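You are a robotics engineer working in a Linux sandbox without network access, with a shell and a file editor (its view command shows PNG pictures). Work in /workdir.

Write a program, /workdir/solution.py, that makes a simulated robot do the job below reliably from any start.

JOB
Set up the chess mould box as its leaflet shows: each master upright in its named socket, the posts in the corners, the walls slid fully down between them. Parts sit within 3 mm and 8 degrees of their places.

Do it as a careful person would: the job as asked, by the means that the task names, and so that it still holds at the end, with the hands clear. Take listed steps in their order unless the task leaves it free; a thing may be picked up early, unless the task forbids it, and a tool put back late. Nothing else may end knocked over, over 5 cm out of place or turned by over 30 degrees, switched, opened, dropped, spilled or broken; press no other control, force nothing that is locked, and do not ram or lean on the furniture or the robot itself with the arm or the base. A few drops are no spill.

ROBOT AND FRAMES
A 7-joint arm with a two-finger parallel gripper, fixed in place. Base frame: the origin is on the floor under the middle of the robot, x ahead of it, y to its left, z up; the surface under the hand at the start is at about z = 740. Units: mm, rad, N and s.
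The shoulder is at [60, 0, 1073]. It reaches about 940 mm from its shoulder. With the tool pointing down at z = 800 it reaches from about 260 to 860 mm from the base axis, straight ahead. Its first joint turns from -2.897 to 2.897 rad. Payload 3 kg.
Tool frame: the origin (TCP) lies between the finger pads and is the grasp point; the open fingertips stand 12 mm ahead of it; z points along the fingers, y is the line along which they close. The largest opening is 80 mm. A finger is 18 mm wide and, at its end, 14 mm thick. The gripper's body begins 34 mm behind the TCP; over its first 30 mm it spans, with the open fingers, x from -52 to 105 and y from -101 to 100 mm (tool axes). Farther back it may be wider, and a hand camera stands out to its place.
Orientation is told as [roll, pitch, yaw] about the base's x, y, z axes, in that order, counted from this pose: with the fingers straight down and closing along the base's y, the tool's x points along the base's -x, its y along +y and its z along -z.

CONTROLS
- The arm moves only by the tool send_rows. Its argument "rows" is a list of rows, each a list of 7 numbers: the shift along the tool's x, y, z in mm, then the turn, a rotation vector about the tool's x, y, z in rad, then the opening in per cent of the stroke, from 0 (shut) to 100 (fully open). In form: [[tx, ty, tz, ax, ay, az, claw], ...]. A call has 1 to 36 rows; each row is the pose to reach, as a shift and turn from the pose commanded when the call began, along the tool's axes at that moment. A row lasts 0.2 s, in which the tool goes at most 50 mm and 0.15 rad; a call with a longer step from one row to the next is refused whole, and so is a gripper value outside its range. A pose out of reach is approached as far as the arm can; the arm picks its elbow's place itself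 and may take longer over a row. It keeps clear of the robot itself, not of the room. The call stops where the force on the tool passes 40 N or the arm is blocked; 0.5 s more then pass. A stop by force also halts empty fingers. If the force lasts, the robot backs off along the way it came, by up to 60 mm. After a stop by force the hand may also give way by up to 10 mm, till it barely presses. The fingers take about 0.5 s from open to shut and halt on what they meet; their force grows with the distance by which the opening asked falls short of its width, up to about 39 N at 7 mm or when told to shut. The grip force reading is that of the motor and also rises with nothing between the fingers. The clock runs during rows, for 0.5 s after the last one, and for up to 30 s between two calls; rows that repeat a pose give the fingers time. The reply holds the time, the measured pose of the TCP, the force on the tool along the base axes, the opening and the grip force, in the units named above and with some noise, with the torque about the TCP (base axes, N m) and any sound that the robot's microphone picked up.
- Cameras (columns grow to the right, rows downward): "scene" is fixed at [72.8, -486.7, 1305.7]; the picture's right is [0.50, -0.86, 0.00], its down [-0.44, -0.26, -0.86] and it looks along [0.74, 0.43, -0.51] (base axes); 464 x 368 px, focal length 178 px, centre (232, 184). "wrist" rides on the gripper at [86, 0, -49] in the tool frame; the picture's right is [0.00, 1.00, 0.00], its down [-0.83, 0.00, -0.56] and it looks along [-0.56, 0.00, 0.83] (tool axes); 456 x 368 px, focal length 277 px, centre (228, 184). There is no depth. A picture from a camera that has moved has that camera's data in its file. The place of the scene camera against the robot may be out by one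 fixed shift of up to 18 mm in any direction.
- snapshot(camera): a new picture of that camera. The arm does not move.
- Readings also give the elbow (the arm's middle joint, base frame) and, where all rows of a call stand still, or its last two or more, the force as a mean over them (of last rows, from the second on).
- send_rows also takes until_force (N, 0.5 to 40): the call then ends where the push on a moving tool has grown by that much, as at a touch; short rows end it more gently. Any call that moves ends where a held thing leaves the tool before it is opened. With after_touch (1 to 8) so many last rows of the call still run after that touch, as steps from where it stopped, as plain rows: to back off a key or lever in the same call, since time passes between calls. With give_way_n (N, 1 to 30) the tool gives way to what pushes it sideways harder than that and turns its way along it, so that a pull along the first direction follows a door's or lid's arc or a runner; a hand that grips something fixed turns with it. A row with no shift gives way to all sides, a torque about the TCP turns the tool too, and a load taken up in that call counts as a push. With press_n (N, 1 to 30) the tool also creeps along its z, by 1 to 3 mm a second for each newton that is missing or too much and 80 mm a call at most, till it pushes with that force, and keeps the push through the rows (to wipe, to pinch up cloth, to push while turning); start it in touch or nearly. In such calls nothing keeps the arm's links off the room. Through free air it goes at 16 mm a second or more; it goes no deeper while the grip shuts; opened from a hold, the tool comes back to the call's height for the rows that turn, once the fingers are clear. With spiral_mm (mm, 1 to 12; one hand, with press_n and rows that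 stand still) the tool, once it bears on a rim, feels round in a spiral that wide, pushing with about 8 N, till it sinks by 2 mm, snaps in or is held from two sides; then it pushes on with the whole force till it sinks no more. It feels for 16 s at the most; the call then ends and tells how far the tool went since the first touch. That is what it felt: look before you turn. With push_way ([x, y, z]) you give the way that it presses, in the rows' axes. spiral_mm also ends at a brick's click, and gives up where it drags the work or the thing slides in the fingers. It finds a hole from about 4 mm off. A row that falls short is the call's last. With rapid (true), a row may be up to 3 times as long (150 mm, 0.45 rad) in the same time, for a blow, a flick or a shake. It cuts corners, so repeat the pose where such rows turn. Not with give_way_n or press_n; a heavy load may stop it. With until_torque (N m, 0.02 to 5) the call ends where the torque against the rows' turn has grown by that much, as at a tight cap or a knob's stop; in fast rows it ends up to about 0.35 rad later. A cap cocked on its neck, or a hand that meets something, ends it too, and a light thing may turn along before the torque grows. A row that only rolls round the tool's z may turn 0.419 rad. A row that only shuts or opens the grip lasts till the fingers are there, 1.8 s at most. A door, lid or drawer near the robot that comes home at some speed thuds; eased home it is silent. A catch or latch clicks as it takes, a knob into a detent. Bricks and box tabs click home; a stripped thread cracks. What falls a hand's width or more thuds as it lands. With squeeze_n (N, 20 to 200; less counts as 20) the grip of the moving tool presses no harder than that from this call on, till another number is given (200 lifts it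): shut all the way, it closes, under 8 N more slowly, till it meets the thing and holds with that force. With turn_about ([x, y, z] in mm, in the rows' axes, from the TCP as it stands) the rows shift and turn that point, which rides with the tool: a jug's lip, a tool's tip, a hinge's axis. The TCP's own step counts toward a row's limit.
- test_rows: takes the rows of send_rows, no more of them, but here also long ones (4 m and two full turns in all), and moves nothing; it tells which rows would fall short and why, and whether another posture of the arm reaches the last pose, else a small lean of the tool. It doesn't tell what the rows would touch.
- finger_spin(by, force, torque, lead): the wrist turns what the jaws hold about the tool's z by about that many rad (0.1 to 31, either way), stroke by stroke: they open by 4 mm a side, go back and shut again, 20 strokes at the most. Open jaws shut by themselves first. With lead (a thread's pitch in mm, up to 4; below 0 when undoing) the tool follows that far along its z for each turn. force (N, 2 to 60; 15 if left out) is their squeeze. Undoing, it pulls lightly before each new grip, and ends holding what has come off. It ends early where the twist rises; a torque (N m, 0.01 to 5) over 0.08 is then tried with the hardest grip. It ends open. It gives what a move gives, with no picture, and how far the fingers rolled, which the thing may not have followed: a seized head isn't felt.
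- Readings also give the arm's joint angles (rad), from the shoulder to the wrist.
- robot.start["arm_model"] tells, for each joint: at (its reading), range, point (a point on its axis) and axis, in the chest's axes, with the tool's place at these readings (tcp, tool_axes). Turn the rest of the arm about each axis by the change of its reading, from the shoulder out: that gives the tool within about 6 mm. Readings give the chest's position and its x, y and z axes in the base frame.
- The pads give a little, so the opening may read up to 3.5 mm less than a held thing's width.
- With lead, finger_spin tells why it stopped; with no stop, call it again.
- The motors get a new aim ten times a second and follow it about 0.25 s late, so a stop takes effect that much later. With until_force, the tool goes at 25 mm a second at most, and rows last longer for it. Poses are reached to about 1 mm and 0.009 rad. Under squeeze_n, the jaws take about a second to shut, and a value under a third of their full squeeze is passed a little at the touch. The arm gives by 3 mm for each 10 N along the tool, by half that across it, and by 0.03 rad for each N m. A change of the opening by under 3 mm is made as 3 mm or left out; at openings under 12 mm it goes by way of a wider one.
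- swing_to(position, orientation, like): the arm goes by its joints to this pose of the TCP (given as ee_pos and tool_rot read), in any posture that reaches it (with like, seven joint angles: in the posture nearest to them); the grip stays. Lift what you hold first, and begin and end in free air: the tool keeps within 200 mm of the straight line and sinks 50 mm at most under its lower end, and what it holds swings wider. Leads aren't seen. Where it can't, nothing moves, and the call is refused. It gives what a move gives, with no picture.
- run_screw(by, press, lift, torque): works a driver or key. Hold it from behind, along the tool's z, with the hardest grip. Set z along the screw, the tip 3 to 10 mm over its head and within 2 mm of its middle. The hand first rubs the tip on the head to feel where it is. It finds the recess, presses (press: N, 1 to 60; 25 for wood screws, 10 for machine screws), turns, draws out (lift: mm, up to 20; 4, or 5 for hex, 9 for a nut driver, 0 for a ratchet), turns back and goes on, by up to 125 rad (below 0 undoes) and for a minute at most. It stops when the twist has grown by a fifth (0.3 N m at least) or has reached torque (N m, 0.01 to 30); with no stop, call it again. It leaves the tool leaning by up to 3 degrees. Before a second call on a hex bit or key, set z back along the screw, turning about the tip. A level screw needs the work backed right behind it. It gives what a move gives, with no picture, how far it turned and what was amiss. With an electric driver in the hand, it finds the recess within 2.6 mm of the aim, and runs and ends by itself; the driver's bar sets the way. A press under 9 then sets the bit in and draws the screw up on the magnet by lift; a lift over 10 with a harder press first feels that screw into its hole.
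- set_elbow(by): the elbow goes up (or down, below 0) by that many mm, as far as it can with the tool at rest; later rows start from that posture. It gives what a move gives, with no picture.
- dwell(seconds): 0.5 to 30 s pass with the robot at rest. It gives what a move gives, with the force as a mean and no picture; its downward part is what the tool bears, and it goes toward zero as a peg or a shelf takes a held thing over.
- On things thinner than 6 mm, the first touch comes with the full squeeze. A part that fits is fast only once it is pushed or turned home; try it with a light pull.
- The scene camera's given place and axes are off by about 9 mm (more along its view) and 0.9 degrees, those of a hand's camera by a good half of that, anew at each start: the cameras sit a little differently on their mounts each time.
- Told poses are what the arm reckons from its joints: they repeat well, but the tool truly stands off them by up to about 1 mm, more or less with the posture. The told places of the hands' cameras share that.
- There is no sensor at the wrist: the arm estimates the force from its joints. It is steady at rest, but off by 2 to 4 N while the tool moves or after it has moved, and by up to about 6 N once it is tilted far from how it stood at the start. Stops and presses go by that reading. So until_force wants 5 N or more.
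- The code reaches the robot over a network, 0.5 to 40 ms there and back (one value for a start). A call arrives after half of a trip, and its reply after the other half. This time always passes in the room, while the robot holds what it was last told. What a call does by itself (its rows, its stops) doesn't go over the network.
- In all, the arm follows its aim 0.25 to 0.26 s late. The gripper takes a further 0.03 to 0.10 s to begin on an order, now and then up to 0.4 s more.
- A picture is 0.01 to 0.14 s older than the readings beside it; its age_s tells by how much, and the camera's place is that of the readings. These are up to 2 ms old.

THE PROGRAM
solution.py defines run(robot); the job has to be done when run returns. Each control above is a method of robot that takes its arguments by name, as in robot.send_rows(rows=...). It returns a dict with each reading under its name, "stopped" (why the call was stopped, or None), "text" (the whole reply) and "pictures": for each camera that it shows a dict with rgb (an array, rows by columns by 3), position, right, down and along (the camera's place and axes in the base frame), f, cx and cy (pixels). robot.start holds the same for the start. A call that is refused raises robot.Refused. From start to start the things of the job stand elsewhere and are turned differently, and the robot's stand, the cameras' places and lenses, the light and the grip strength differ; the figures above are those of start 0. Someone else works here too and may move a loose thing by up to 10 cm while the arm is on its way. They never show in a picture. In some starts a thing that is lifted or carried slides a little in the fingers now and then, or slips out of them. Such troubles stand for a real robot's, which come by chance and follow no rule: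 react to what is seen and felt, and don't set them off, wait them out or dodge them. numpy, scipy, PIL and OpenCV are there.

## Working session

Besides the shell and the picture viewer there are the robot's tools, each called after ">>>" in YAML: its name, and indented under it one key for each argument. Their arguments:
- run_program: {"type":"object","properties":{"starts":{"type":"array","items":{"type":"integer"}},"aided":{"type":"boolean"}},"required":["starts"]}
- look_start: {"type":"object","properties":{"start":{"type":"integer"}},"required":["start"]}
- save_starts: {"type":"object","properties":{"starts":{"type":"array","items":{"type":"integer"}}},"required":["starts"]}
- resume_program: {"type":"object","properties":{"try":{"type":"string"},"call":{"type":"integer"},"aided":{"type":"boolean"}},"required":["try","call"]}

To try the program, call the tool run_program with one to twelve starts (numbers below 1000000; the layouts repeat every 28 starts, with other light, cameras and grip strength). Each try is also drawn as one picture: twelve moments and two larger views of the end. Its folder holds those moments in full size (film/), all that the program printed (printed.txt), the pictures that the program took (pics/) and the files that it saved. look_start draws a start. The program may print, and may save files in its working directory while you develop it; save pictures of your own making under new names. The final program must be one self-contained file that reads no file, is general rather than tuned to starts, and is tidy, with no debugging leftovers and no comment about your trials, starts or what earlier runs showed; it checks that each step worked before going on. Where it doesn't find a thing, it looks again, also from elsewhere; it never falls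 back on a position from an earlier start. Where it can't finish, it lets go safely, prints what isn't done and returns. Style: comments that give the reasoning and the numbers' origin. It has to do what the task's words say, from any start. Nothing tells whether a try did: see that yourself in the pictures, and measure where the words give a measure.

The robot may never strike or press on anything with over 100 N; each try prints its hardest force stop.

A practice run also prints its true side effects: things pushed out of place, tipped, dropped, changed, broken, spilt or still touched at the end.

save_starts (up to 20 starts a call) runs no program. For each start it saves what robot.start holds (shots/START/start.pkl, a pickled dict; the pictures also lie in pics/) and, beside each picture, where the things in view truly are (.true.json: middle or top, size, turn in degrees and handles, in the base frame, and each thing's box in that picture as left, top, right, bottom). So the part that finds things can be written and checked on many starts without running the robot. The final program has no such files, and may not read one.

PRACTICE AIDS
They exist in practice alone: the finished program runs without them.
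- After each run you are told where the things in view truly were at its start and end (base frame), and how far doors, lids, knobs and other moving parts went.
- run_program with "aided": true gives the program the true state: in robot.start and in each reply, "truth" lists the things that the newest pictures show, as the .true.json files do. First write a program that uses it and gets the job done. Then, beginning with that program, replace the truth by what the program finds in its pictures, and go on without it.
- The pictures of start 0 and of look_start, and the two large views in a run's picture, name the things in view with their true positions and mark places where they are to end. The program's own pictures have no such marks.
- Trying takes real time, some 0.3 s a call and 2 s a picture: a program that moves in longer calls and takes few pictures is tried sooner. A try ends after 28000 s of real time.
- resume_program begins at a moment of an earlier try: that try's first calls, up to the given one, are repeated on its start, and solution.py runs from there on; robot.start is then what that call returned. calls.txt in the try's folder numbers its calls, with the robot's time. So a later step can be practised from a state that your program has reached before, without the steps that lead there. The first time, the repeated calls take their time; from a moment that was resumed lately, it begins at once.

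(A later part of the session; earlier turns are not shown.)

```bash
cd /workdir && sed -n 1,330p src/60_job.py
```

```text
# ---------------------------------------------------------------------------- handling

# How high over its foot each part is taken, and its width there. The masters are taken where the
# pads bridge collar and head, the knight by the flats of its head, and the rook by the smooth band
# under its battlements.
GRIP_HEIGHT = {'queen': 47, 'king': 48, 'bishop': 36, 'knight': 40, 'pawn': 35, 'rook': 31, 'post': 64}
WIDTH = {'queen': 19, 'king': 20, 'bishop': 16.5, 'knight': 10, 'pawn': 14.5, 'rook': 21, 'post': 20,
         'long': 5, 'short': 5}
# For walls: lean, offset toward the camera, and height. A lean gives the reach for the far racks. Each grip
# is as deep as it can be with the hand's body 6 mm over the walls and the posts.
WALL_GRIPS = ((0, 0, 50), (10, 0, 56), (15, 5, 59), (20, 10, 62), (22, 20, 62), (26, 20, 65))
# A wall that stands on its end is taken by a corner; the last grip only serves to move it.
CORNER_GRIPS = ((26, 20, 68), (42, 20, 68), (90, 20, 68))
HANDY_X = 60        # a part that falls farther back than this may be out of the leaning hand's reach
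PATIENCE = 12       # rounds without progress before giving up; a fallen wall takes up to four to stand up


class Grip(typing.NamedTuple):
    tool: Pose
    width: float            # of the part, between the pads
    useful: bool            # whether the part can be put upright, or into its place, from this grip
    room: float = 0.0       # how much wider the fingers are opened
    then: Pose = None       # where the open fingers go before they shut, which pushes a leaning wall upright


def stands(kind, pose):
    """Whether a part is upright enough to be taken straight to its place."""
    return pose.tilt < (8 if kind in WALLS else 45)


def on_faces(kind, pose, tool):
    return kind in WALLS and abs(pose.R[:, 1] @ tool.R[:, 1]) > 0.8


def fingertip(lean):
    """How far the fingers' lowest corner is under the TCP."""
    return 12 * np.cos(np.radians(lean)) + 9 * np.sin(np.radians(lean))


def lowest_corner(kind, pose):
    return min(pose(CORNERS[kind]), key=lambda corner: corner[2])


def righted(kind, pose):
    """A wall turned about its lowest edge until its faces are vertical."""
    swing = Rotation.align_vectors([unit(pose.R[:, 1] * [1, 1, 0])], [pose.R[:, 1]])[0]
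    return pose.nudged([0, 0, 0, *swing.as_rotvec()], lowest_corner(kind, pose))


def wall_grips(kind, pose):
    half = CORNERS[kind][:, 0].max()
    if abs(pose.R[2, 1]) > 0.8:
        # A wall that lies flat is 2 mm narrower than the open jaws, which take it by its long edges.
        face = Pose(pose([0, 0, HEIGHT[kind] / 2]), pose.R @ turn('x', 90 * np.sign(-pose.R[2, 1])))
        for offset, lean in itertools.product((0, 25, -20, 45), (15, 0)):
            for side in equivalents(kind, face):
                if offset < half - 12:
                    yield Grip(side * Pose([-offset, 0, fingertip(lean) - 1.7], down(0, lean)), HEIGHT[kind], True)
        return
    upright, slope = righted(kind, pose), abs(np.tan(np.arcsin(pose.R[2, 1])))
    standing = upright.tilt < 45
    for lean, offset, height in WALL_GRIPS if standing else CORNER_GRIPS:
        for way_up in [stood_up(pose) if pose.tilt < 8 else upright] + [upside_down(kind, upright)] * (not standing):
            for side in equivalents(kind, way_up):
                # 47 mm from the wall's end, the camera sees that end's whole height.
                tool = side * Pose([47 - offset - half, 0, height], down(0, lean))
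                if tool.tilt > 100 and slope < 0.14:
                    yield Grip(tool, WIDTH[kind], lean < 90)
                elif tool.tilt > 100:           # some 25 mm of the slanting wall come between the fingers
                    yield Grip(Pose((pose * upright.inv())(tool.p), tool.R), WIDTH[kind], lean < 90, 50 * slope, tool)


def grips(kind, pose):
    """The ways in which the part can be taken, the best first."""
    if kind in WALLS:
        yield from wall_grips(kind, pose)
    elif pose.tilt < 45:
        anyhow = np.arange(0, 360, 15) - heading(pose.R[:, 0])
        spins = {'post': range(0, 360, 90), 'knight': (90, 270)}.get(kind, anyhow)
        # A knight whose flats are out of reach is taken by its corners and moved to a free place first.
        for spins, width in [(spins, WIDTH[kind])] + [(anyhow, 22)] * (kind == 'knight'):
            for lean in (0, 12, 22):
                tools = [spun(pose, spin) * Pose(GRIP_HEIGHT[kind] * UP, down(0, lean)) for spin in spins]
                for tool in sorted(tools, key=lambda tool: angle(tool.R, down())):
                    yield Grip(tool, width, width == WIDTH[kind])
    else:
        # A piece that lies is taken across, from its head's side: then the hand clears the ground when the
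        # piece is swung upright. 24 degrees is as far as the camera lets the hand lean that way. Where there
        # is no room for that, other grips move it to a free place; it lines up with pads that come askew.
        for skew, height, back, lean in itertools.product((0, 20, -20, 35, -35), (GRIP_HEIGHT[kind] + 3, HEIGHT[kind] / 2),
                                                          (180, 0), (24, 0, -24)):
            point = pose([0, 0, height])
            point[2] = max(point[2], ground(*point[:2]) + fingertip(abs(lean)) + 1)
            useful = not skew and height > GRIP_HEIGHT[kind] and back and lean >= (0 if kind == 'post' else 24)
            yield Grip(Pose(point, down(heading(pose.R[:, 2]) + back + skew, lean)), 20 + abs(skew) / 2, useful)


def resting_attitudes(kind, pose, tool, taken):
    """Attitudes in which a held part could be put down, the nearest to upright first."""
    yield stood_up(pose).R
    if kind in WALLS:
        yield stood_up(pose, pose.R[:, 0] * np.sign(pose.R[:, 0] @ (tool.R[:, 0] - tool.R[:, 2]))).R
        return
    if kind in SOCKETS:     # the feet are so wide that a master rights itself from over 30 degrees
        for lean in (10, 20):
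            yield stood_up(pose, pose.R[:, 2] - np.tan(np.radians(lean)) * tool.R[:, 2]).R
    yield taken


def squared(kind, hold):
    """The part's pose in the tool's frame once the flat pads have centred it and lined it up."""
    across = np.array([0.0, 1.0, 0.0])
    if kind in SOCKETS and kind != 'knight':
        normal = unit(across - (across @ hold.R[:, 2]) * hold.R[:, 2])
    else:
        normal = max(np.hstack([hold.R, -hold.R]).T, key=lambda axis: axis @ across)
    hold = Pose(R=Rotation.align_vectors([across], [normal])[0].as_matrix()) * hold
    return hold.shifted(-hold([0, 0, HEIGHT[kind] / 2])[1] * across)


class Job:
    def __init__(self, robot):
        self.arm = Arm(robot)
        self.kit = Kit(robot, self.arm)
        self.part = self.hold = None            # the part in the fingers, and its pose in the tool's frame
        self.taken = None                       # the tool's orientation when it took the part
        self.depth = None                       # how high over the part's foot the TCP was then
        self.sure = True                        # whether the hold is good enough to seat the part
        self.bumps = 0                          # mishaps since the fingers shut on it

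    def allows(self, relief, tool, opening, slack=0):
        return min(self.arm.spans(tool.p, tool.R), relief.clearance(tool(hand_points(opening)))) > -slack

    def destination(self, kind, goal, hold, relief, slack=0):
        """The way of putting the part in its place that suits the hand best; None if there is none."""
        options = [(target, target * hold.inv()) for target in equivalents(kind, goal)]
        options = [(angle(tool.R, down(-90 * (kind == 'long'))), target) for target, tool in options
                   if tool.tilt > 150 and self.allows(relief, tool, WIDTH[kind] + 8, slack)]
        return min(options, key=lambda option: option[0])[1] if options else None

    def choose_grip(self, kind, pose, options, goal, relief):
        """The first grip for which there is room, a useful one if possible; or None."""
        second = None
        for room in (22, 10):
            for grip in options:
                grip = grip._replace(room=min(grip.room + room, 80 - grip.width))
                if all(self.allows(relief, tool, grip.width + grip.room) for tool in (grip.tool, grip.then) if tool):
                    second = second or grip._replace(useful=False)
                    if grip.useful and (not stands(kind, pose) or self.destination(kind, goal, grip.tool.inv() * pose, relief)):
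                        return grip
        return second

    def grip_for(self, part, goal):
        """A grip for a loose part. After more than one failure it is approached from another side."""
        options = sorted(grips(part.kind, part.pose), key=lambda grip: sum(angle(grip.tool.R, R) < 40 for R in part.failed[1:]))
        return self.choose_grip(part.kind, part.pose, options, goal, Relief(self.kit.pieces(part), 2))

    def next_grip(self, kind, pose, tool, goal, relief):
        """The grip for a part that this tool pose has put down. A free-standing wall topples at 4 degrees,
        so fingers that are on its faces stay round it, and at the same end."""
        options = [grip for grip in grips(kind, pose)
                   if not on_faces(kind, pose, tool) or grip.tool.R[:, 1] @ tool.R[:, 1] > 0]
        return self.choose_grip(kind, pose, options, goal, relief) or Grip(tool, WIDTH[kind], False)

    def pick(self, part, goal):
        arm, kit = self.arm, self.kit
        for attempt in range(3):                # look from above, until that changes nothing
            grip = self.grip_for(part, goal)
            if not grip:
                raise Trouble(f'there is no way to grip the {part.kind}')
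            above = kit.above(grip.tool)
            if attempt and np.linalg.norm(above.p - arm.tool.p) < 4 and angle(above.R, arm.tool.R) < 8:
                break
            kit.hover(grip.tool, grip.width + grip.room)
            if not kit.refit(part, [kit.look()]):
                part.pose, part.failed = None, part.failed + [grip.tool.R]
                raise Trouble(f'the {part.kind} is not where it was')
        part.failed.append(grip.tool.R)         # until it has worked
        arm.claw = grip.width + grip.room
        arm.move(above)
        self.take(part, grip)
        part.failed.pop()

    def straddle(self, part, tool):
        """Gets the fingers round a flat wall, for which their 1 mm to spare is too little: one finger goes down
        well outside it and pushes it over a little, and then the other one follows."""
        arm, before = self.arm, part.pose
        arm.ease(tool.shifted(15 * UP))
        if not self.kit.refit(part, [self.kit.look()]):
            raise Trouble('the wall is not under the fingers')
        rest = levelled(part.kind, part.pose)
        if angle(rest.R, part.pose.R) < 2.5 and abs(rest.p - part.pose.p).max() < 2.5:
            part.at(rest)                       # the ground's height is known better than one picture tells it
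        tool = part.pose * before.inv() * tool
        across = tool.R[:, 1]
        rolled = tool.nudged([0, 0, 1.2, *np.radians(5.5) * tool.R[:, 0]], tool([0, 40, 12]))
        for pose in (rolled.shifted(4 * across + 10 * UP), rolled.shifted(4 * across), rolled.shifted(-2.5 * across)):
            arm.ease(pose)
        part.at(part.pose.shifted(-2 * across))
        return tool.shifted(-2.5 * across)

    def take(self, part, grip):
        """Brings the open fingers round the part, looks once more and shuts them."""
        arm, kit, kind = self.arm, self.kit, part.kind
        arm.ease(self.straddle(part, grip.tool) if grip.width > 70 else grip.tool)
        before, view = part.pose, kit.look()
        if not kit.refit(part, [view], 0.45) or np.linalg.norm(part.pose.p - before.p) > 4:
            part.pose = None
            raise Trouble(f'the {kind} is not between the fingers')
        if grip.then:
            arm.ease(grip.then)
            part.at(righted(kind, part.pose))
        self.shut(part, grip, arm.tool if grip.then else view.tool)

    def shut(self, part, grip, tool):
        """Shuts the fingers on the part, and works out how it sits in them."""
        arm, kit, kind, pose = self.arm, self.kit, part.kind, part.pose
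        self.sure = grip.useful and stands(kind, pose) and not grip.then
        if kind in WALLS and pose.R[:, 2] @ tool.R[:, 2] > 0.1:
            pose = upside_down(kind, pose)
        self.part, self.hold, self.taken = part, tool.inv() * pose, tool.R
        self.depth, self.bumps = self.hold.inv().p[2], 0
        arm.grip(0)
        if abs(arm.opening - grip.width) < 3 or pose.tilt > 45 and kind not in WALLS and arm.opening > 2:
            self.hold = squared(kind, self.hold)
        elif self.sure or kind in WALLS or arm.opening < 2:
            self.let_go()
            raise Trouble(f'the grip on the {kind} is {arm.opening} mm wide')
        if kind in WALLS and self.sure:         # it still stands on the board, so only its place lengthwise is open
            view = kit.look()
            shift = foot_shift(kind, view.tool * self.hold, view, 12, kit.pieces(part))
            if shift is not None:
                self.hold = self.hold.shifted(shift @ view.tool.R)
        elif grip.width > 70:
            self.check_hold()

    def strokes(self, part, relief):
        """Shifts by which a fallen part can slide nearer to open ground without climbing anything, the best first."""
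        body = part.pose(SKINS[part.kind])
        flat = (body - part.pose.p) * [1, 1, 0]
        x, y = relief.grid(2)
        open_ground = Relief(self.kit.pieces(part), 70 if part.kind in WALLS else 100).floor(flat) < BOARD_Z + 1
        open_ground &= (x < HANDY_X) & (abs(y) < BOARD_Y[1] - 50)
        cost = np.where(relief.floor(flat) < BOARD_Z + 1, 1.0, 20.0)
        distance = 2 * relief.CELL * spread(cost, open_ground)[0].reshape(cost.shape)

        def left(shift):
            return distance[tuple(relief.cells((part.pose.p + shift)[None])[0] // 2)]

        body = body[[relief.clearance(point[None]) > -3 for point in body]]     # with the rest it bears on things
        shifts = []
        for direction in (turn('z', yaw)[:, 0] for yaw in range(0, 360, 15)):
            shifts += itertools.takewhile(lambda shift: relief.clearance(body + shift) > -4,
                                          np.outer(np.arange(10, 170, 10), direction))
        shifts = [shift for shift in shifts if left(shift) < left(0) - 15 or not left(shift) and shift[0] < -40]
        return sorted(shifts, key=lambda shift: left(shift) + 0.2 * np.linalg.norm(shift))

    def touches(self, part, relief):
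        """Poses in which the shut fingers rest on a fallen part, those near its middle first."""
        kind, pose = part.kind, part.pose
        own = Relief([pose(piece) for piece in SOLIDS[kind]], 2)
        half = CORNERS[kind][:, 0].max() * (kind in WALLS)
        for x, z, lean, yaw in itertools.product((0, 0.75, -0.75), (0.5, 0.15, 0.85), (0, 20, -25), range(0, 360, 15)):
            tool = Pose(pose([x * half, 0, z * HEIGHT[kind]]), down(yaw, lean))
            tool = tool.shifted(-own.clearance(tool(finger_points(0))) * UP)
            if own.clearance(tool(HAND)) > 3 and self.allows(relief, tool, 0):
                yield tool

    def plan_drag(self, part, relief):
        """A shift and the fingers' pose for it, with room for the hand even if the part gives way; or None."""
        touches = [(tool, relief.clearance(tool(finger_points(0)))) for tool in self.touches(part, relief)
                   if all(angle(tool.R, R) > 20 for R in part.failed[1:])]
        for shift, (tool, sink) in itertools.product(self.strokes(part, relief), touches):
            way = (tool.shifted(share * shift) for share in np.linspace(1, 0, 17))
            if all(self.allows(relief, pose, 0) and relief.clearance(pose(HAND)) > sink for pose in way):
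                return shift, tool
        return None

    def drag(self, part):
        """Where there is no room to grip a fallen part, the fingertips are put on it and draw it into the open."""
        arm, kit, relief = self.arm, self.kit, Relief(self.kit.pieces(part), 2)
        lies = abs(part.pose.R[2, 1]) > 0.8 if part.kind in WALLS else part.pose.tilt > 60
        plan = lies and self.plan_drag(part, relief)
        part.failed.append(plan[1].R if plan else np.eye(3))
        if not plan:
            part.pose = None                    # it may have been misread
            raise Trouble(f'there is no way to grip the {part.kind}')
        (shift, tool), middle = plan, part.pose([0, 0, HEIGHT[part.kind] / 2])
        kit.hover(tool, 0)
        arm.ease(tool.shifted(5 * UP))
        steps = int(np.linalg.norm(shift) / 30) + 1
        for _ in range(steps):                  # the part may sink on the way, so it is felt for again and again
            room = min(relief.clearance(arm.tool.shifted(share * shift / steps)(hand_points(0))) for share in (0, 0.5, 1))
            if not arm.move(arm.tool.shifted(-np.clip(room, 0, 30) * UP), 15, guard=7):
                break
            # A millimetre deeper, the arm's give makes a push of about 4 N.
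            if arm.move(arm.tool.shifted(-1.2 * UP), guard=9) or arm.move(arm.tool.shifted(shift / steps), 15, guard=9):
                break
        part.at(part.pose.shifted((arm.tool.p - tool.p) * [1, 1, 0]))
        part.pose = None
        kit.recover(part.last_seen)
        if part.pose and np.linalg.norm(part.pose([0, 0, HEIGHT[part.kind] / 2]) - middle) > 15:
            part.failed.clear()

    def check_hold(self):
        """Looks at the held part. Gives the picture if it sits as before; otherwise notes its new pose."""
        part, view = self.part, self.kit.look()
        if self.arm.opening < 2:
            raise Dropped('the fingers are empty')
        expected, others = view.tool * self.hold, self.kit.pieces(part)
        part.at(expected)
        if self.arm.opening > 70:               # a wall held by its edges shows its whole face
            if not self.kit.refit(part, [view]):
                raise Dropped('the wall is not where it should be in the fingers')
            pose = min(part.pose, upside_down(part.kind, part.pose), key=lambda pose: angle(pose.R, expected.R))
            self.hold = view.tool.inv() * pose
            return view if np.linalg.norm(pose.p - expected.p) < 5 and angle(pose.R, expected.R) < 5 else None
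        if part.kind in WALLS and foot_shift(part.kind, expected, view, 3, others) is not None:
            return view
        pose, share = pose_in_hand(part.kind, expected, view, others)
        foot = CORNERS[part.kind][CORNERS[part.kind][:, 2] < 1]
        moved = np.linalg.norm(pose(foot) - expected(foot), axis=1).max()
        if moved < (4.5 if part.kind in WALLS else 2.5) and share > 0.3:        # the fit's own scatter
            return view
        print(f'the {part.kind} has moved in the fingers')
        self.sure = self.sure and share > 0.55 and moved < 12 and part.kind not in WALLS
        self.hold = view.tool.inv() * pose
        part.at(pose)
```

```bash
cd /workdir && sed -n 331,620p src/60_job.py; cat debug.py; cat build.sh; cat sl.sh
```

```text
        return None

    def route_to(self, target):
        points = np.vstack([hand_points(self.arm.opening), self.hold(SKINS[self.part.kind])])
        gap = 6 + 12 * self.bumps               # a part that has met something may hang lower than it seems to
        return Relief(self.kit.pieces(self.part), 6).route(self.arm, points, self.arm.tool, target * self.hold.inv(), gap)

    def carry(self, target):
        """Takes the part to just over this pose, looking at it on the way. Gives the last picture,
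        or None if the part has moved in the fingers."""
        arm, route, unseen = self.arm, self.route_to(target), 30
        if not route:
            raise Trouble('there is no free way')
        for pose in route:
            step = np.linalg.norm(pose.p - arm.tool.p) + angle(pose.R, arm.tool.R)
            if step > 2:
                arm.ease(pose)
                unseen += step
            if unseen > 35 and pose is not route[-1]:
                if not self.check_hold():
                    return None
                unseen = 0
        return self.check_hold()

    def lower(self, tool, beyond):
        """Goes down to this pose and a little beyond, until the part bears. Gives the height that was left."""
        self.arm.move(tool.shifted(-beyond * UP), 10, guard=7)
        return self.arm.frame(self.arm.measured.p)[2] - tool.p[2]

    def let_go(self):
        part, self.part = self.part, None
        part.at(self.arm.tool * self.hold)
        self.arm.grip(min(max(self.arm.opening, WIDTH[part.kind]) + 8, 80))
        return part

    def seat(self, target):
        """Puts a master into its socket or a post into its hole."""
        arm, kit = self.arm, self.kit
        view = self.carry(Pose([*target.p[:2], 6], target.R))
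        if not view:
            return
        kit.check_base(view)
        tool = kit.base * target * self.hold.inv()
        arm.ease(tool.shifted((3 - target.p[2]) * UP))
        if self.lower(tool, 3) > 2.5:           # it stands on the rim
            arm.send([arm.tool] * 30, press_n=10, spiral_mm=3)
            self.check_hold()                   # the hand also sinks if the part gives way in the fingers
            if self.part.pose.p[2] - target.p[2] > 2.5 or self.part.pose.tilt > 5:
                raise Trouble(f'the {self.part.kind} does not go in')
        self.finish(target)

    def finish(self, target):
        """Lets go, backs off and looks whether the part stays in its place."""
        part = self.let_go()
        part.at(self.kit.base * target)
        self.kit.rise()
        view = self.kit.look()
        self.kit.check_base(view)
        if not self.kit.refit(part, [view]):
            part.pose = None
            raise Trouble(f'the {part.kind} is not in its place')
        if part.kind == 'king':
            self.kit.read_cross(part)

    def slide_in(self, slot):
        """Raises a wall outside its two posts, brings it over them and slides it down their slots."""
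        arm, kit, half = self.arm, self.kit, CORNERS[self.part.kind][:, 0].max()
        out = unit(slot.p * [1, 1, 0])
        if not self.carry(slot.shifted(36 * out + 3 * UP)):
            return
        # Leaning in by 6 degrees, a wall that slips here comes to rest against the posts.
        leaning = Rotation.from_rotvec(np.radians(6) * np.cross(out, UP)).as_matrix() @ slot.R
        for height in (5, 45, POST_TOP_Z + 6):
            away = 15.5 + (POST_TOP_Z - height) * np.tan(np.radians(6))
            arm.ease(Pose(slot.p + away * out + height * UP, leaning) * self.hold.inv())
            if not self.check_hold():
                return
        near, off = np.sign(self.hold.R[0, 0]), np.zeros(3)     # the end that the camera sees; the slot's error

        def entering(along, depth, raised):
            """The tool with the wall's near corner this deep in its slot and the far one raised."""
            corner = np.array([near * half, 0, 0])
            wall = Pose().nudged([near * along, 0, POST_TOP_Z - depth, 0, near * raised / (2 * half), 0], corner)
            return (kit.base * slot * wall * self.hold.inv()).shifted(off)

        arm.ease(entering(-2.6, -3, 8))
        view = self.check_hold()
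        if not view:
            return
        # The post under that corner fills the picture, and tells best where the slot is.
        post = min((part for part in kit.parts if part.kind == 'post' and part.pose),
                   key=lambda part: np.linalg.norm(part.pose.p - view.camera.p))
        nominal = Pose(kit.base(np.sign(post.pose.p) * [POST_X, POST_Y, -HOLE_Z]), post.pose.R)
        seen, share = fit('post', nominal, [view], ways([1.5, 1.5, 0], [0, 0, 1]), (8, 4, 2, 2), kit.pieces(post))
        off += (seen.p - nominal.p) * (share > FOUND)
        # The slots are 1 mm wider and the gap 1 mm longer than the wall. The near corner goes in first, with
        # room to spare, and is pushed to the back of its slot, so that the far corner clears the other post.
        for along, depth, raised in ((-2.6, -3, 8), (-2.6, 4, 8), (1.5, 4, 8), (1.5, 5, 0), (0, 7, 0), (0, 16, 0)):
            arm.ease(entering(along, depth, raised), 15)
        if not self.check_hold():               # a corner on top of a post swings the wall before it is felt
            return
        arm.move(entering(0, POST_TOP_Z - 5, 0), 25, guard=15)
        if self.lower(entering(0, POST_TOP_Z, 0), 3) > 2.5:
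            raise Trouble('the wall does not go down')
        self.finish(slot)

    def free_spot(self, R, goal, wide, narrow):
        """The nearest bare place, on the board or in front of it, where the held part can rest in this
        attitude and be gripped again. Of the two reliefs, the wide one keeps it well away from other things."""
        kind, body = self.part.kind, SKINS[self.part.kind] @ R.T
        rest = Pose(-body[:, 2].min() * UP, R)
        tool = rest * self.hold.inv()
        floor = wide.floor(np.vstack([rest(SKINS[kind]), tool(hand_points(min(self.arm.opening + 8, 80)))]))[::3, ::3]
        x, y = wide.grid(6)
        free = (floor <= ground(x, y) + 0.1) & (ground(x, y) < 0) & (x < HANDY_X)
        for dx, dy in box(*zip(body.min(0)[:2] - 8, body.max(0)[:2] + 8), (0,))[:, :2]:
            free &= (ground(x + dx, y + dy) == ground(x, y)) & (x + dx > BENCH_X + 90) & (abs(y + dy) < BOARD_Y[1])
        places = np.dstack([x, y, ground(x, y)])[free]
        places = places[self.arm.spans(tool.p + places, tool.R) > 3]
        places = places[np.argsort(np.linalg.norm(places - self.part.pose.p, axis=1))]
        for place in places[np.unique(np.arange(len(places) ** 0.5).astype(int) ** 2)]:      # ever more thinly
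            if self.next_grip(kind, rest.shifted(place), tool.shifted(place), goal, narrow).useful:
                return rest.shifted(place)
        return None

    def resting_place(self, goal):
        """Where and how to put the held part down so that the next grip brings it nearer to its place."""
        pose, reliefs = self.arm.tool * self.hold, [Relief(self.kit.pieces(self.part), margin) for margin in (14, 2)]
        for R in resting_attitudes(self.part.kind, pose, self.arm.tool, self.taken @ self.hold.R):
            spots = filter(None, (self.free_spot(turn('z', yaw) @ R, goal, *reliefs) for yaw in range(0, 360, 20)))
            for spot in sorted(spots, key=lambda spot: np.linalg.norm(spot.p - pose.p) + angle(spot.R, pose.R))[:5]:
                if self.route_to(spot.shifted(6 * UP)):
                    return spot
        raise Trouble('there is no room to put the part down')

    def leaning_place(self, goal):
        """A wall that is held by its edges can only be stood on its end, where it would topple as the fingers open.
        So it is leant against a post. Gives its pose there, and the one in which it is first stood down."""
        kind, relief = self.part.kind, Relief(self.kit.pieces(self.part), 2)
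        pose, tool = self.arm.tool * self.hold, self.arm.tool
        front = pose.R[:, 1] * -np.sign(pose.R[:, 1] @ tool.R[:, 2])
        top = pose.R[:, 0] * np.sign(pose.R[:, 0] @ tool.R[:, 0])
        for a, b in itertools.product((-1, 1), (1, -1)):
            # At 17 degrees its foot is clear of the cleats, and even a short wall reaches the post's top.
            foot = np.array([a * POST_X, b * (POST_Y + 10 + (POST_TOP_Z - BOARD_Z) * np.tan(np.radians(17))), BOARD_Z])
            R = Rotation.align_vectors([UP, [0, b, 0]], [top, front])[0].as_matrix() @ pose.R
            on_end = Pose(foot + CORNERS[kind][:, 0].max() * UP + [0, 2.5 * b, 0] - HEIGHT[kind] / 2 * R[:, 2], R)
            leaning, clear = (on_end.nudged([0, 0, 0, b * np.radians(lean), 0, 0], foot) for lean in (17, 9))
            if (self.allows(relief, leaning * self.hold.inv(), 80) and self.route_to(clear.shifted(6 * UP))
                    and self.choose_grip(kind, leaning, list(grips(kind, leaning)), goal, relief)):
                return leaning, clear
        raise Trouble('there is no room to lean the wall on a post')

    def regrip(self, spot, goal, level=True):
        """Grips a wall anew that stands at this spot. It stays between the fingers, and only rocks from one to the other."""
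        arm, kit = self.arm, self.kit
        part = self.let_go()
        along, foot = np.cross(spot.R[:, 1], UP), lowest_corner(part.kind, spot)
        poses = [spot.nudged([*shift * along, *np.radians(rock) * along], foot)
                 for shift in range(-12, 13, 6) for rock in range(-4, 5, 2)]
        twists = ways([3, 0.5, 0], [1, 0, 0.2], np.c_[along, spot.R[:, 1], UP])
        part.at(best_fit(part.kind, poses, [kit.look()], twists, kit.pieces(part))[0])
        grip = self.next_grip(part.kind, part.pose, arm.tool, goal, Relief(kit.pieces(part), 2))
        touched = arm.move(grip.tool, 40, guard=9)
        self.shut(part, grip._replace(useful=grip.useful and level and not touched), kit.look().tool)

    def catch(self, goal):
        """A wall that has slid down in the fingers hangs by too little to be carried on. If nothing tall is under
        it, it is put straight down and gripped anew. Tells whether it was."""
        arm, kind, pose = self.arm, self.part.kind, self.arm.tool * self.hold
        if not on_faces(kind, pose, arm.tool) or pose.tilt > 15 or self.hold.inv().p[2] < self.depth + 5:
            return False
        relief, body = Relief(self.kit.pieces(self.part), 2), pose(SKINS[kind])
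        floors = ground(*pose([(-25, 0, 0), (25, 0, 0)]).T[:2])
        tool = arm.tool.shifted((floors.max() - body[:, 2].min()) * UP)
        if relief.clearance(body * [1, 1, 0]) < 0 or not self.allows(relief, tool, 13):
            return False
        left = self.lower(tool, 8)              # a rack or a cleat stops it 12 mm short
        spot = stood_up(Pose([*pose.p[:2], floors.max() + left * (left > 6)], pose.R))
        self.regrip(spot, goal, level=left < 6 and floors[0] == floors[1])
        return True

    def set_down(self, goal, keep):
        """Puts the part down so that it can be gripped anew. With `keep`, a wall is gripped again at once."""
        arm, kit = self.arm, self.kit
        if keep and self.catch(goal):
            return
        spot, first = self.leaning_place(goal) if arm.opening > 70 else [self.resting_place(goal)] * 2
        if not self.carry(first.shifted(6 * UP)):
            return
        tool = spot * self.hold.inv()
        if first is not spot:
            arm.ease(first.shifted(3 * UP) * self.hold.inv())
            arm.move(tool.shifted(3 * UP), 15, guard=7)
        self.lower(arm.tool if first is not spot else tool, 15)
        if keep and on_faces(self.part.kind, spot, tool):
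            self.regrip(spot, goal)
        else:
            self.let_go().at(spot)
            kit.rise(30)
            kit.recover(spot.p)

    def deliver(self, goal):
        """Brings the held part to its place or, failing that, puts it down again."""
        troubles = 0
        for _ in range(8):
            if not self.part:
                return
            kind = self.part.kind
            # With some slack, so that a grip which was only just good enough when it was chosen still is.
            target = self.sure and self.destination(kind, goal, self.hold, Relief(self.kit.pieces(self.part), 0), 1.5)
            try:
                if not target:
                    self.set_down(goal, keep=troubles < 2)      # after that, the whole board needs a fresh look
                elif kind in WALLS:
                    self.slide_in(target)
                else:
                    self.seat(target)
            except Trouble as trouble:
                troubles, self.bumps = troubles + 1, self.bumps + 1
                if isinstance(trouble, Dropped) or not self.part or troubles > 3:
                    raise
                print(f'{trouble}; putting the {kind} down')
                self.sure = False
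                self.check_hold()
        if self.part:
            raise Trouble('the part could not be put down in a good place')

    def abandon(self):
        """Frees the hand after a mishap, lowering first whatever it may still hold."""
        if self.part:
            if self.arm.opening > 2:
                self.lower(self.arm.tool, self.arm.tool(hand_points(20))[:, 2].min() - BOARD_Z)
            part = self.let_go()
            part.pose = None
        self.kit.rise()

    def open_steps(self):
        return [(kind, goal) for kind, goal in STEPS if not self.kit.placed(kind, goal)]

    def advance(self):
        """Works on the first step that is not done."""
        kind, goal = self.open_steps()[0]
        loose = [part for part in self.kit.loose() if part.kind == kind]
        if not loose:
            raise Trouble(f'the {kind} is missing')
        loose.sort(key=lambda part: np.linalg.norm(part.pose.p))
        part = next((part for part in loose if self.grip_for(part, goal)), None)
        if part:
            self.pick(part, goal)
            self.deliver(goal)
        else:
            self.drag(min(loose, key=lambda part: len(part.failed)))

    def work(self):
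        self.kit.find_board()
        self.kit.take_stock()
        left, mishap = [], None
        while left.count(len(self.open_steps())) < PATIENCE:
            left.append(len(self.open_steps()))
            try:
                if mishap:
                    self.abandon()
                    self.kit.recover(mishap.p)
                mishap = None
                if not self.open_steps():
                    self.kit.survey([0, 0])
                    if not self.open_steps():
                        return
                self.advance()
            except Trouble as trouble:
                print(f'{trouble}; looking again')
                mishap = mishap or self.arm.tool


def run(robot):
    job = Job(robot)
    for step in (job.work, job.abandon):        # whatever happens, the hand ends empty and clear
        try:
            step()
        except (Trouble, robot.Refused) as trouble:
            print(f'giving up: {trouble}')
    left = [kind for kind, _ in job.open_steps()]
    print('not done: ' + ', '.join(left) if left else 'the mould box is set up')


# ---- practice harness (never part of the final program)
import builtins, pickle, time, traceback, os
_T0=time.time(); _LIMIT=2400
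_log=open('log.txt','w'); _S={'n':0,'calls':0,'truth':None,'t':0}
def print(*a,**k): builtins.print('[%d c%d p%d]'%(_S['t'],_S['calls'],_S['n']),*a,**k,file=_log,flush=True)
np.set_printoptions(suppress=True,precision=1,linewidth=170)
class _Robot:
    def __init__(s,r): s.r=r; s.start=r.start; s.Refused=r.Refused
    def __getattr__(s,name):
        def call(**k):
            if time.time()-_T0>_LIMIT: raise s.Refused('practice time limit')
            l=getattr(s.r,name)(**k); _S['calls']+=1; _S['t']=l.get('time_s',_S['t'])
            if name=='snapshot': _S['n']+=1; _S['truth']=l.get('truth'); _S['pic']=l['pictures']
            else:
                _S['last']=l; q=l.get('joint angles')
                if q and (abs(q[4])>1.7 or q[5]<0.08): print('      WRIST',q)
                if 'out of reach' in l['text']: print('      REACH',name,q,[x[-110:] for x in l['text'].split('\n') if 'out of reach' in x])
                if l.get('stopped'): print('      stop:',l['stopped'][:(400 if 'limit' in l['stopped'] else 75)],l['contact_force'],l['opening'])
            return l
        return call
def _fmt(p): return '%s y%.1f t%.1f'%(p.p,heading(p.R[:,0]),p.tilt) if p else 'None'
def _true(kind,pose):
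    if not _S['truth']: return ''
    arm=_S['job'].arm; c=pose([0,0,HEIGHT[kind]/2]); T=[t for t in _S['truth'] if kind in t['name']]
    if not T: return ' (unlisted)'
    t=min(T,key=lambda t:np.linalg.norm(arm.frame(t['centre'])-c))
    return ' (true-est %s y%d t%s)'%(arm.frame(t['centre'])-c,(t['yaw']+heading(arm.frame.R[:,0])+(0 if kind in WALLS else 90)-heading(pose.R[:,0])+180)%360-180,t['tilt'])
_look=Kit.look
def look(self):
    v=_look(self); j=_S['job']; P=lambda p:p and (p.p,p.R)
    pickle.dump(dict(pic=_S['pic']['wrist'],frame=P(self.arm.frame),corr=P(self.arm.correction),opening=self.arm.opening,mount=np.mean(self.arm.mounts,0),grey=self.palette and self.palette.grey,base=P(self.base),
        parts=[(p.kind,P(p.pose)) for p in self.parts],held=j.part and self.parts.index(j.part),hold=P(j.hold),truth=_S['truth'],aim=P(self.arm.tool),calls=_S['calls']),open('p%03d.pkl'%_S['n'],'wb'))
    return v
Kit.look=look
_fit=fit
def fit(kind,pose,views,*a,**k):
    r=_fit(kind,pose,views,*a,**k); _S['fit']=(kind,pose,r); return r
def _wrap(cls,name,before=None,after=None):
    f=getattr(cls,name)
    def g(self,*a,**k):
        if before: before(self,*a,**k)
        r=f(self,*a,**k)
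        if after: after(self,r,*a,**k)
        return r
    setattr(cls,name,g)
def _lastfit():
    k,p0,(p,q)=_S['fit']; return 'q%.2f d%s'%(q,p.p-p0.p)
_wrap(Job,'pick',lambda s,p,g:print('PICK',p.kind,_fmt(p.pose)),lambda s,r,p,g:print('   gripped',s.arm.opening,'yaw %.0f tilt %.0f'%(s.arm.yaw(s.arm.tool),180-s.arm.tool.tilt),_lastfit(),_true(p.kind,p.pose)))
_wrap(Job,'check_hold',None,lambda s,r:print('   hold',bool(r),_lastfit(),'at',s.part.pose.p.round(),_true(s.part.kind,s.part.pose)))
_wrap(Job,'lower',None,lambda s,r,*a:print('   lower left %.1f'%r))
_wrap(Job,'finish',None,lambda s,r,t:print('   DONE',bool(s.kit.placed(_S['fit'][0],t)),_S['fit'][0],_lastfit(),_true(_S['fit'][0],_S['fit'][2][0])))
_wrap(Kit,'read_cross',None,lambda s,r,p:print('   cross',_fmt(p.pose),_true('king',p.pose)))
_wrap(Job,'drag',lambda s,p:print('DRAG',p.kind,_fmt(p.pose)))
_wrap(Job,'leaning_place',None,lambda s,r,g:print('   lean',_fmt(r[0]),'tool yaw %.0f tilt %.0f'%(s.arm.yaw(r[0]*s.hold.inv()),180-(r[0]*s.hold.inv()).tilt)))
_wrap(Job,'set_down',lambda s,g,keep:print('SETDOWN',_fmt(s.part.pose)))
_wrap(Job,'resting_place',None,lambda s,r,g:print('   spot',_fmt(r),'tool yaw %.0f tilt %.0f'%(s.arm.yaw(r*s.hold.inv()),180-(r*s.hold.inv()).tilt)))
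_wrap(Kit,'check_base',None,lambda s,r,*a:print('   base',_lastfit(),_fmt(s.base)))
_wrap(Kit,'calibrate',None,lambda s,r:print('calibrated',r,_fmt(s.arm.frame.inv()),s.arm.correction.p))
_wrap(Kit,'feel_top',None,lambda s,r,b:print('felt %.1f seen %.1f'%(r,s.arm.frame.inv()(b.p)[2])))
_wrap(Kit,'seek',None,lambda s,r,p,*a:print('   seek',p.kind,_fmt(p.pose),_true(p.kind,p.pose) if p.pose else ''))
_wrap(Kit,'survey',lambda s,a,*k:print('SURVEY',np.round(a)))
_init=Job.__init__
def init(self,robot): _init(self,robot); _S['job']=self
Job.__init__=init
_run=run
def run(robot):
    t=time.time()
    try: _run(_Robot(robot))
    except Exception: print(traceback.format_exc()); raise
    print('real %.0f s, cpu %.0f s'%(time.time()-t,time.process_time()))
    for p in _S['job'].kit.parts: print('END',p.kind,_fmt(p.pose))
_wrap(Job,'catch',None,lambda s,r,g:print('   catch',r))
_wrap(Job,'regrip',lambda s,p,g,level=True:print('REGRIP',_fmt(p),level),lambda s,r,p,g,level=True:print('   regripped',s.sure,s.arm.opening,'yaw %.0f tilt %.0f'%(s.arm.yaw(s.arm.tool),180-s.arm.tool.tilt),_true(s.part.kind,s.arm.tool*s.hold)))
#!/bin/bash
# ./build.sh [extra files]: final = src only; practice = src + debug.py
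cd /workdir; cat src/[1-8]*.py "$@" > solution.py; python3 -m py_compile solution.py
#!/bin/bash
grep -v "hold True\|END\|  base\|WRIST\|as much as was asked\|SURVEY\|lower left -\?[01]\.\|   cross" runs/$1*/log.txt | sed -E 's/^\[[0-9]+ /[/; s/ +/ /g' | cut -c1-150 | sed -n "${2:-1},${3:-80}p"
```

```bash
cd /workdir && ./build.sh debug.py && tail -3 solution.py | cut -c1-100
```

```text
    for p in _S['job'].kit.parts: print('END',p.kind,_fmt(p.pose))
_wrap(Job,'catch',None,lambda s,r,g:print('   catch',r))
_wrap(Job,'regrip',lambda s,p,g,level=True:print('REGRIP',_fmt(p),level),lambda s,r,p,g,level=True:p
```

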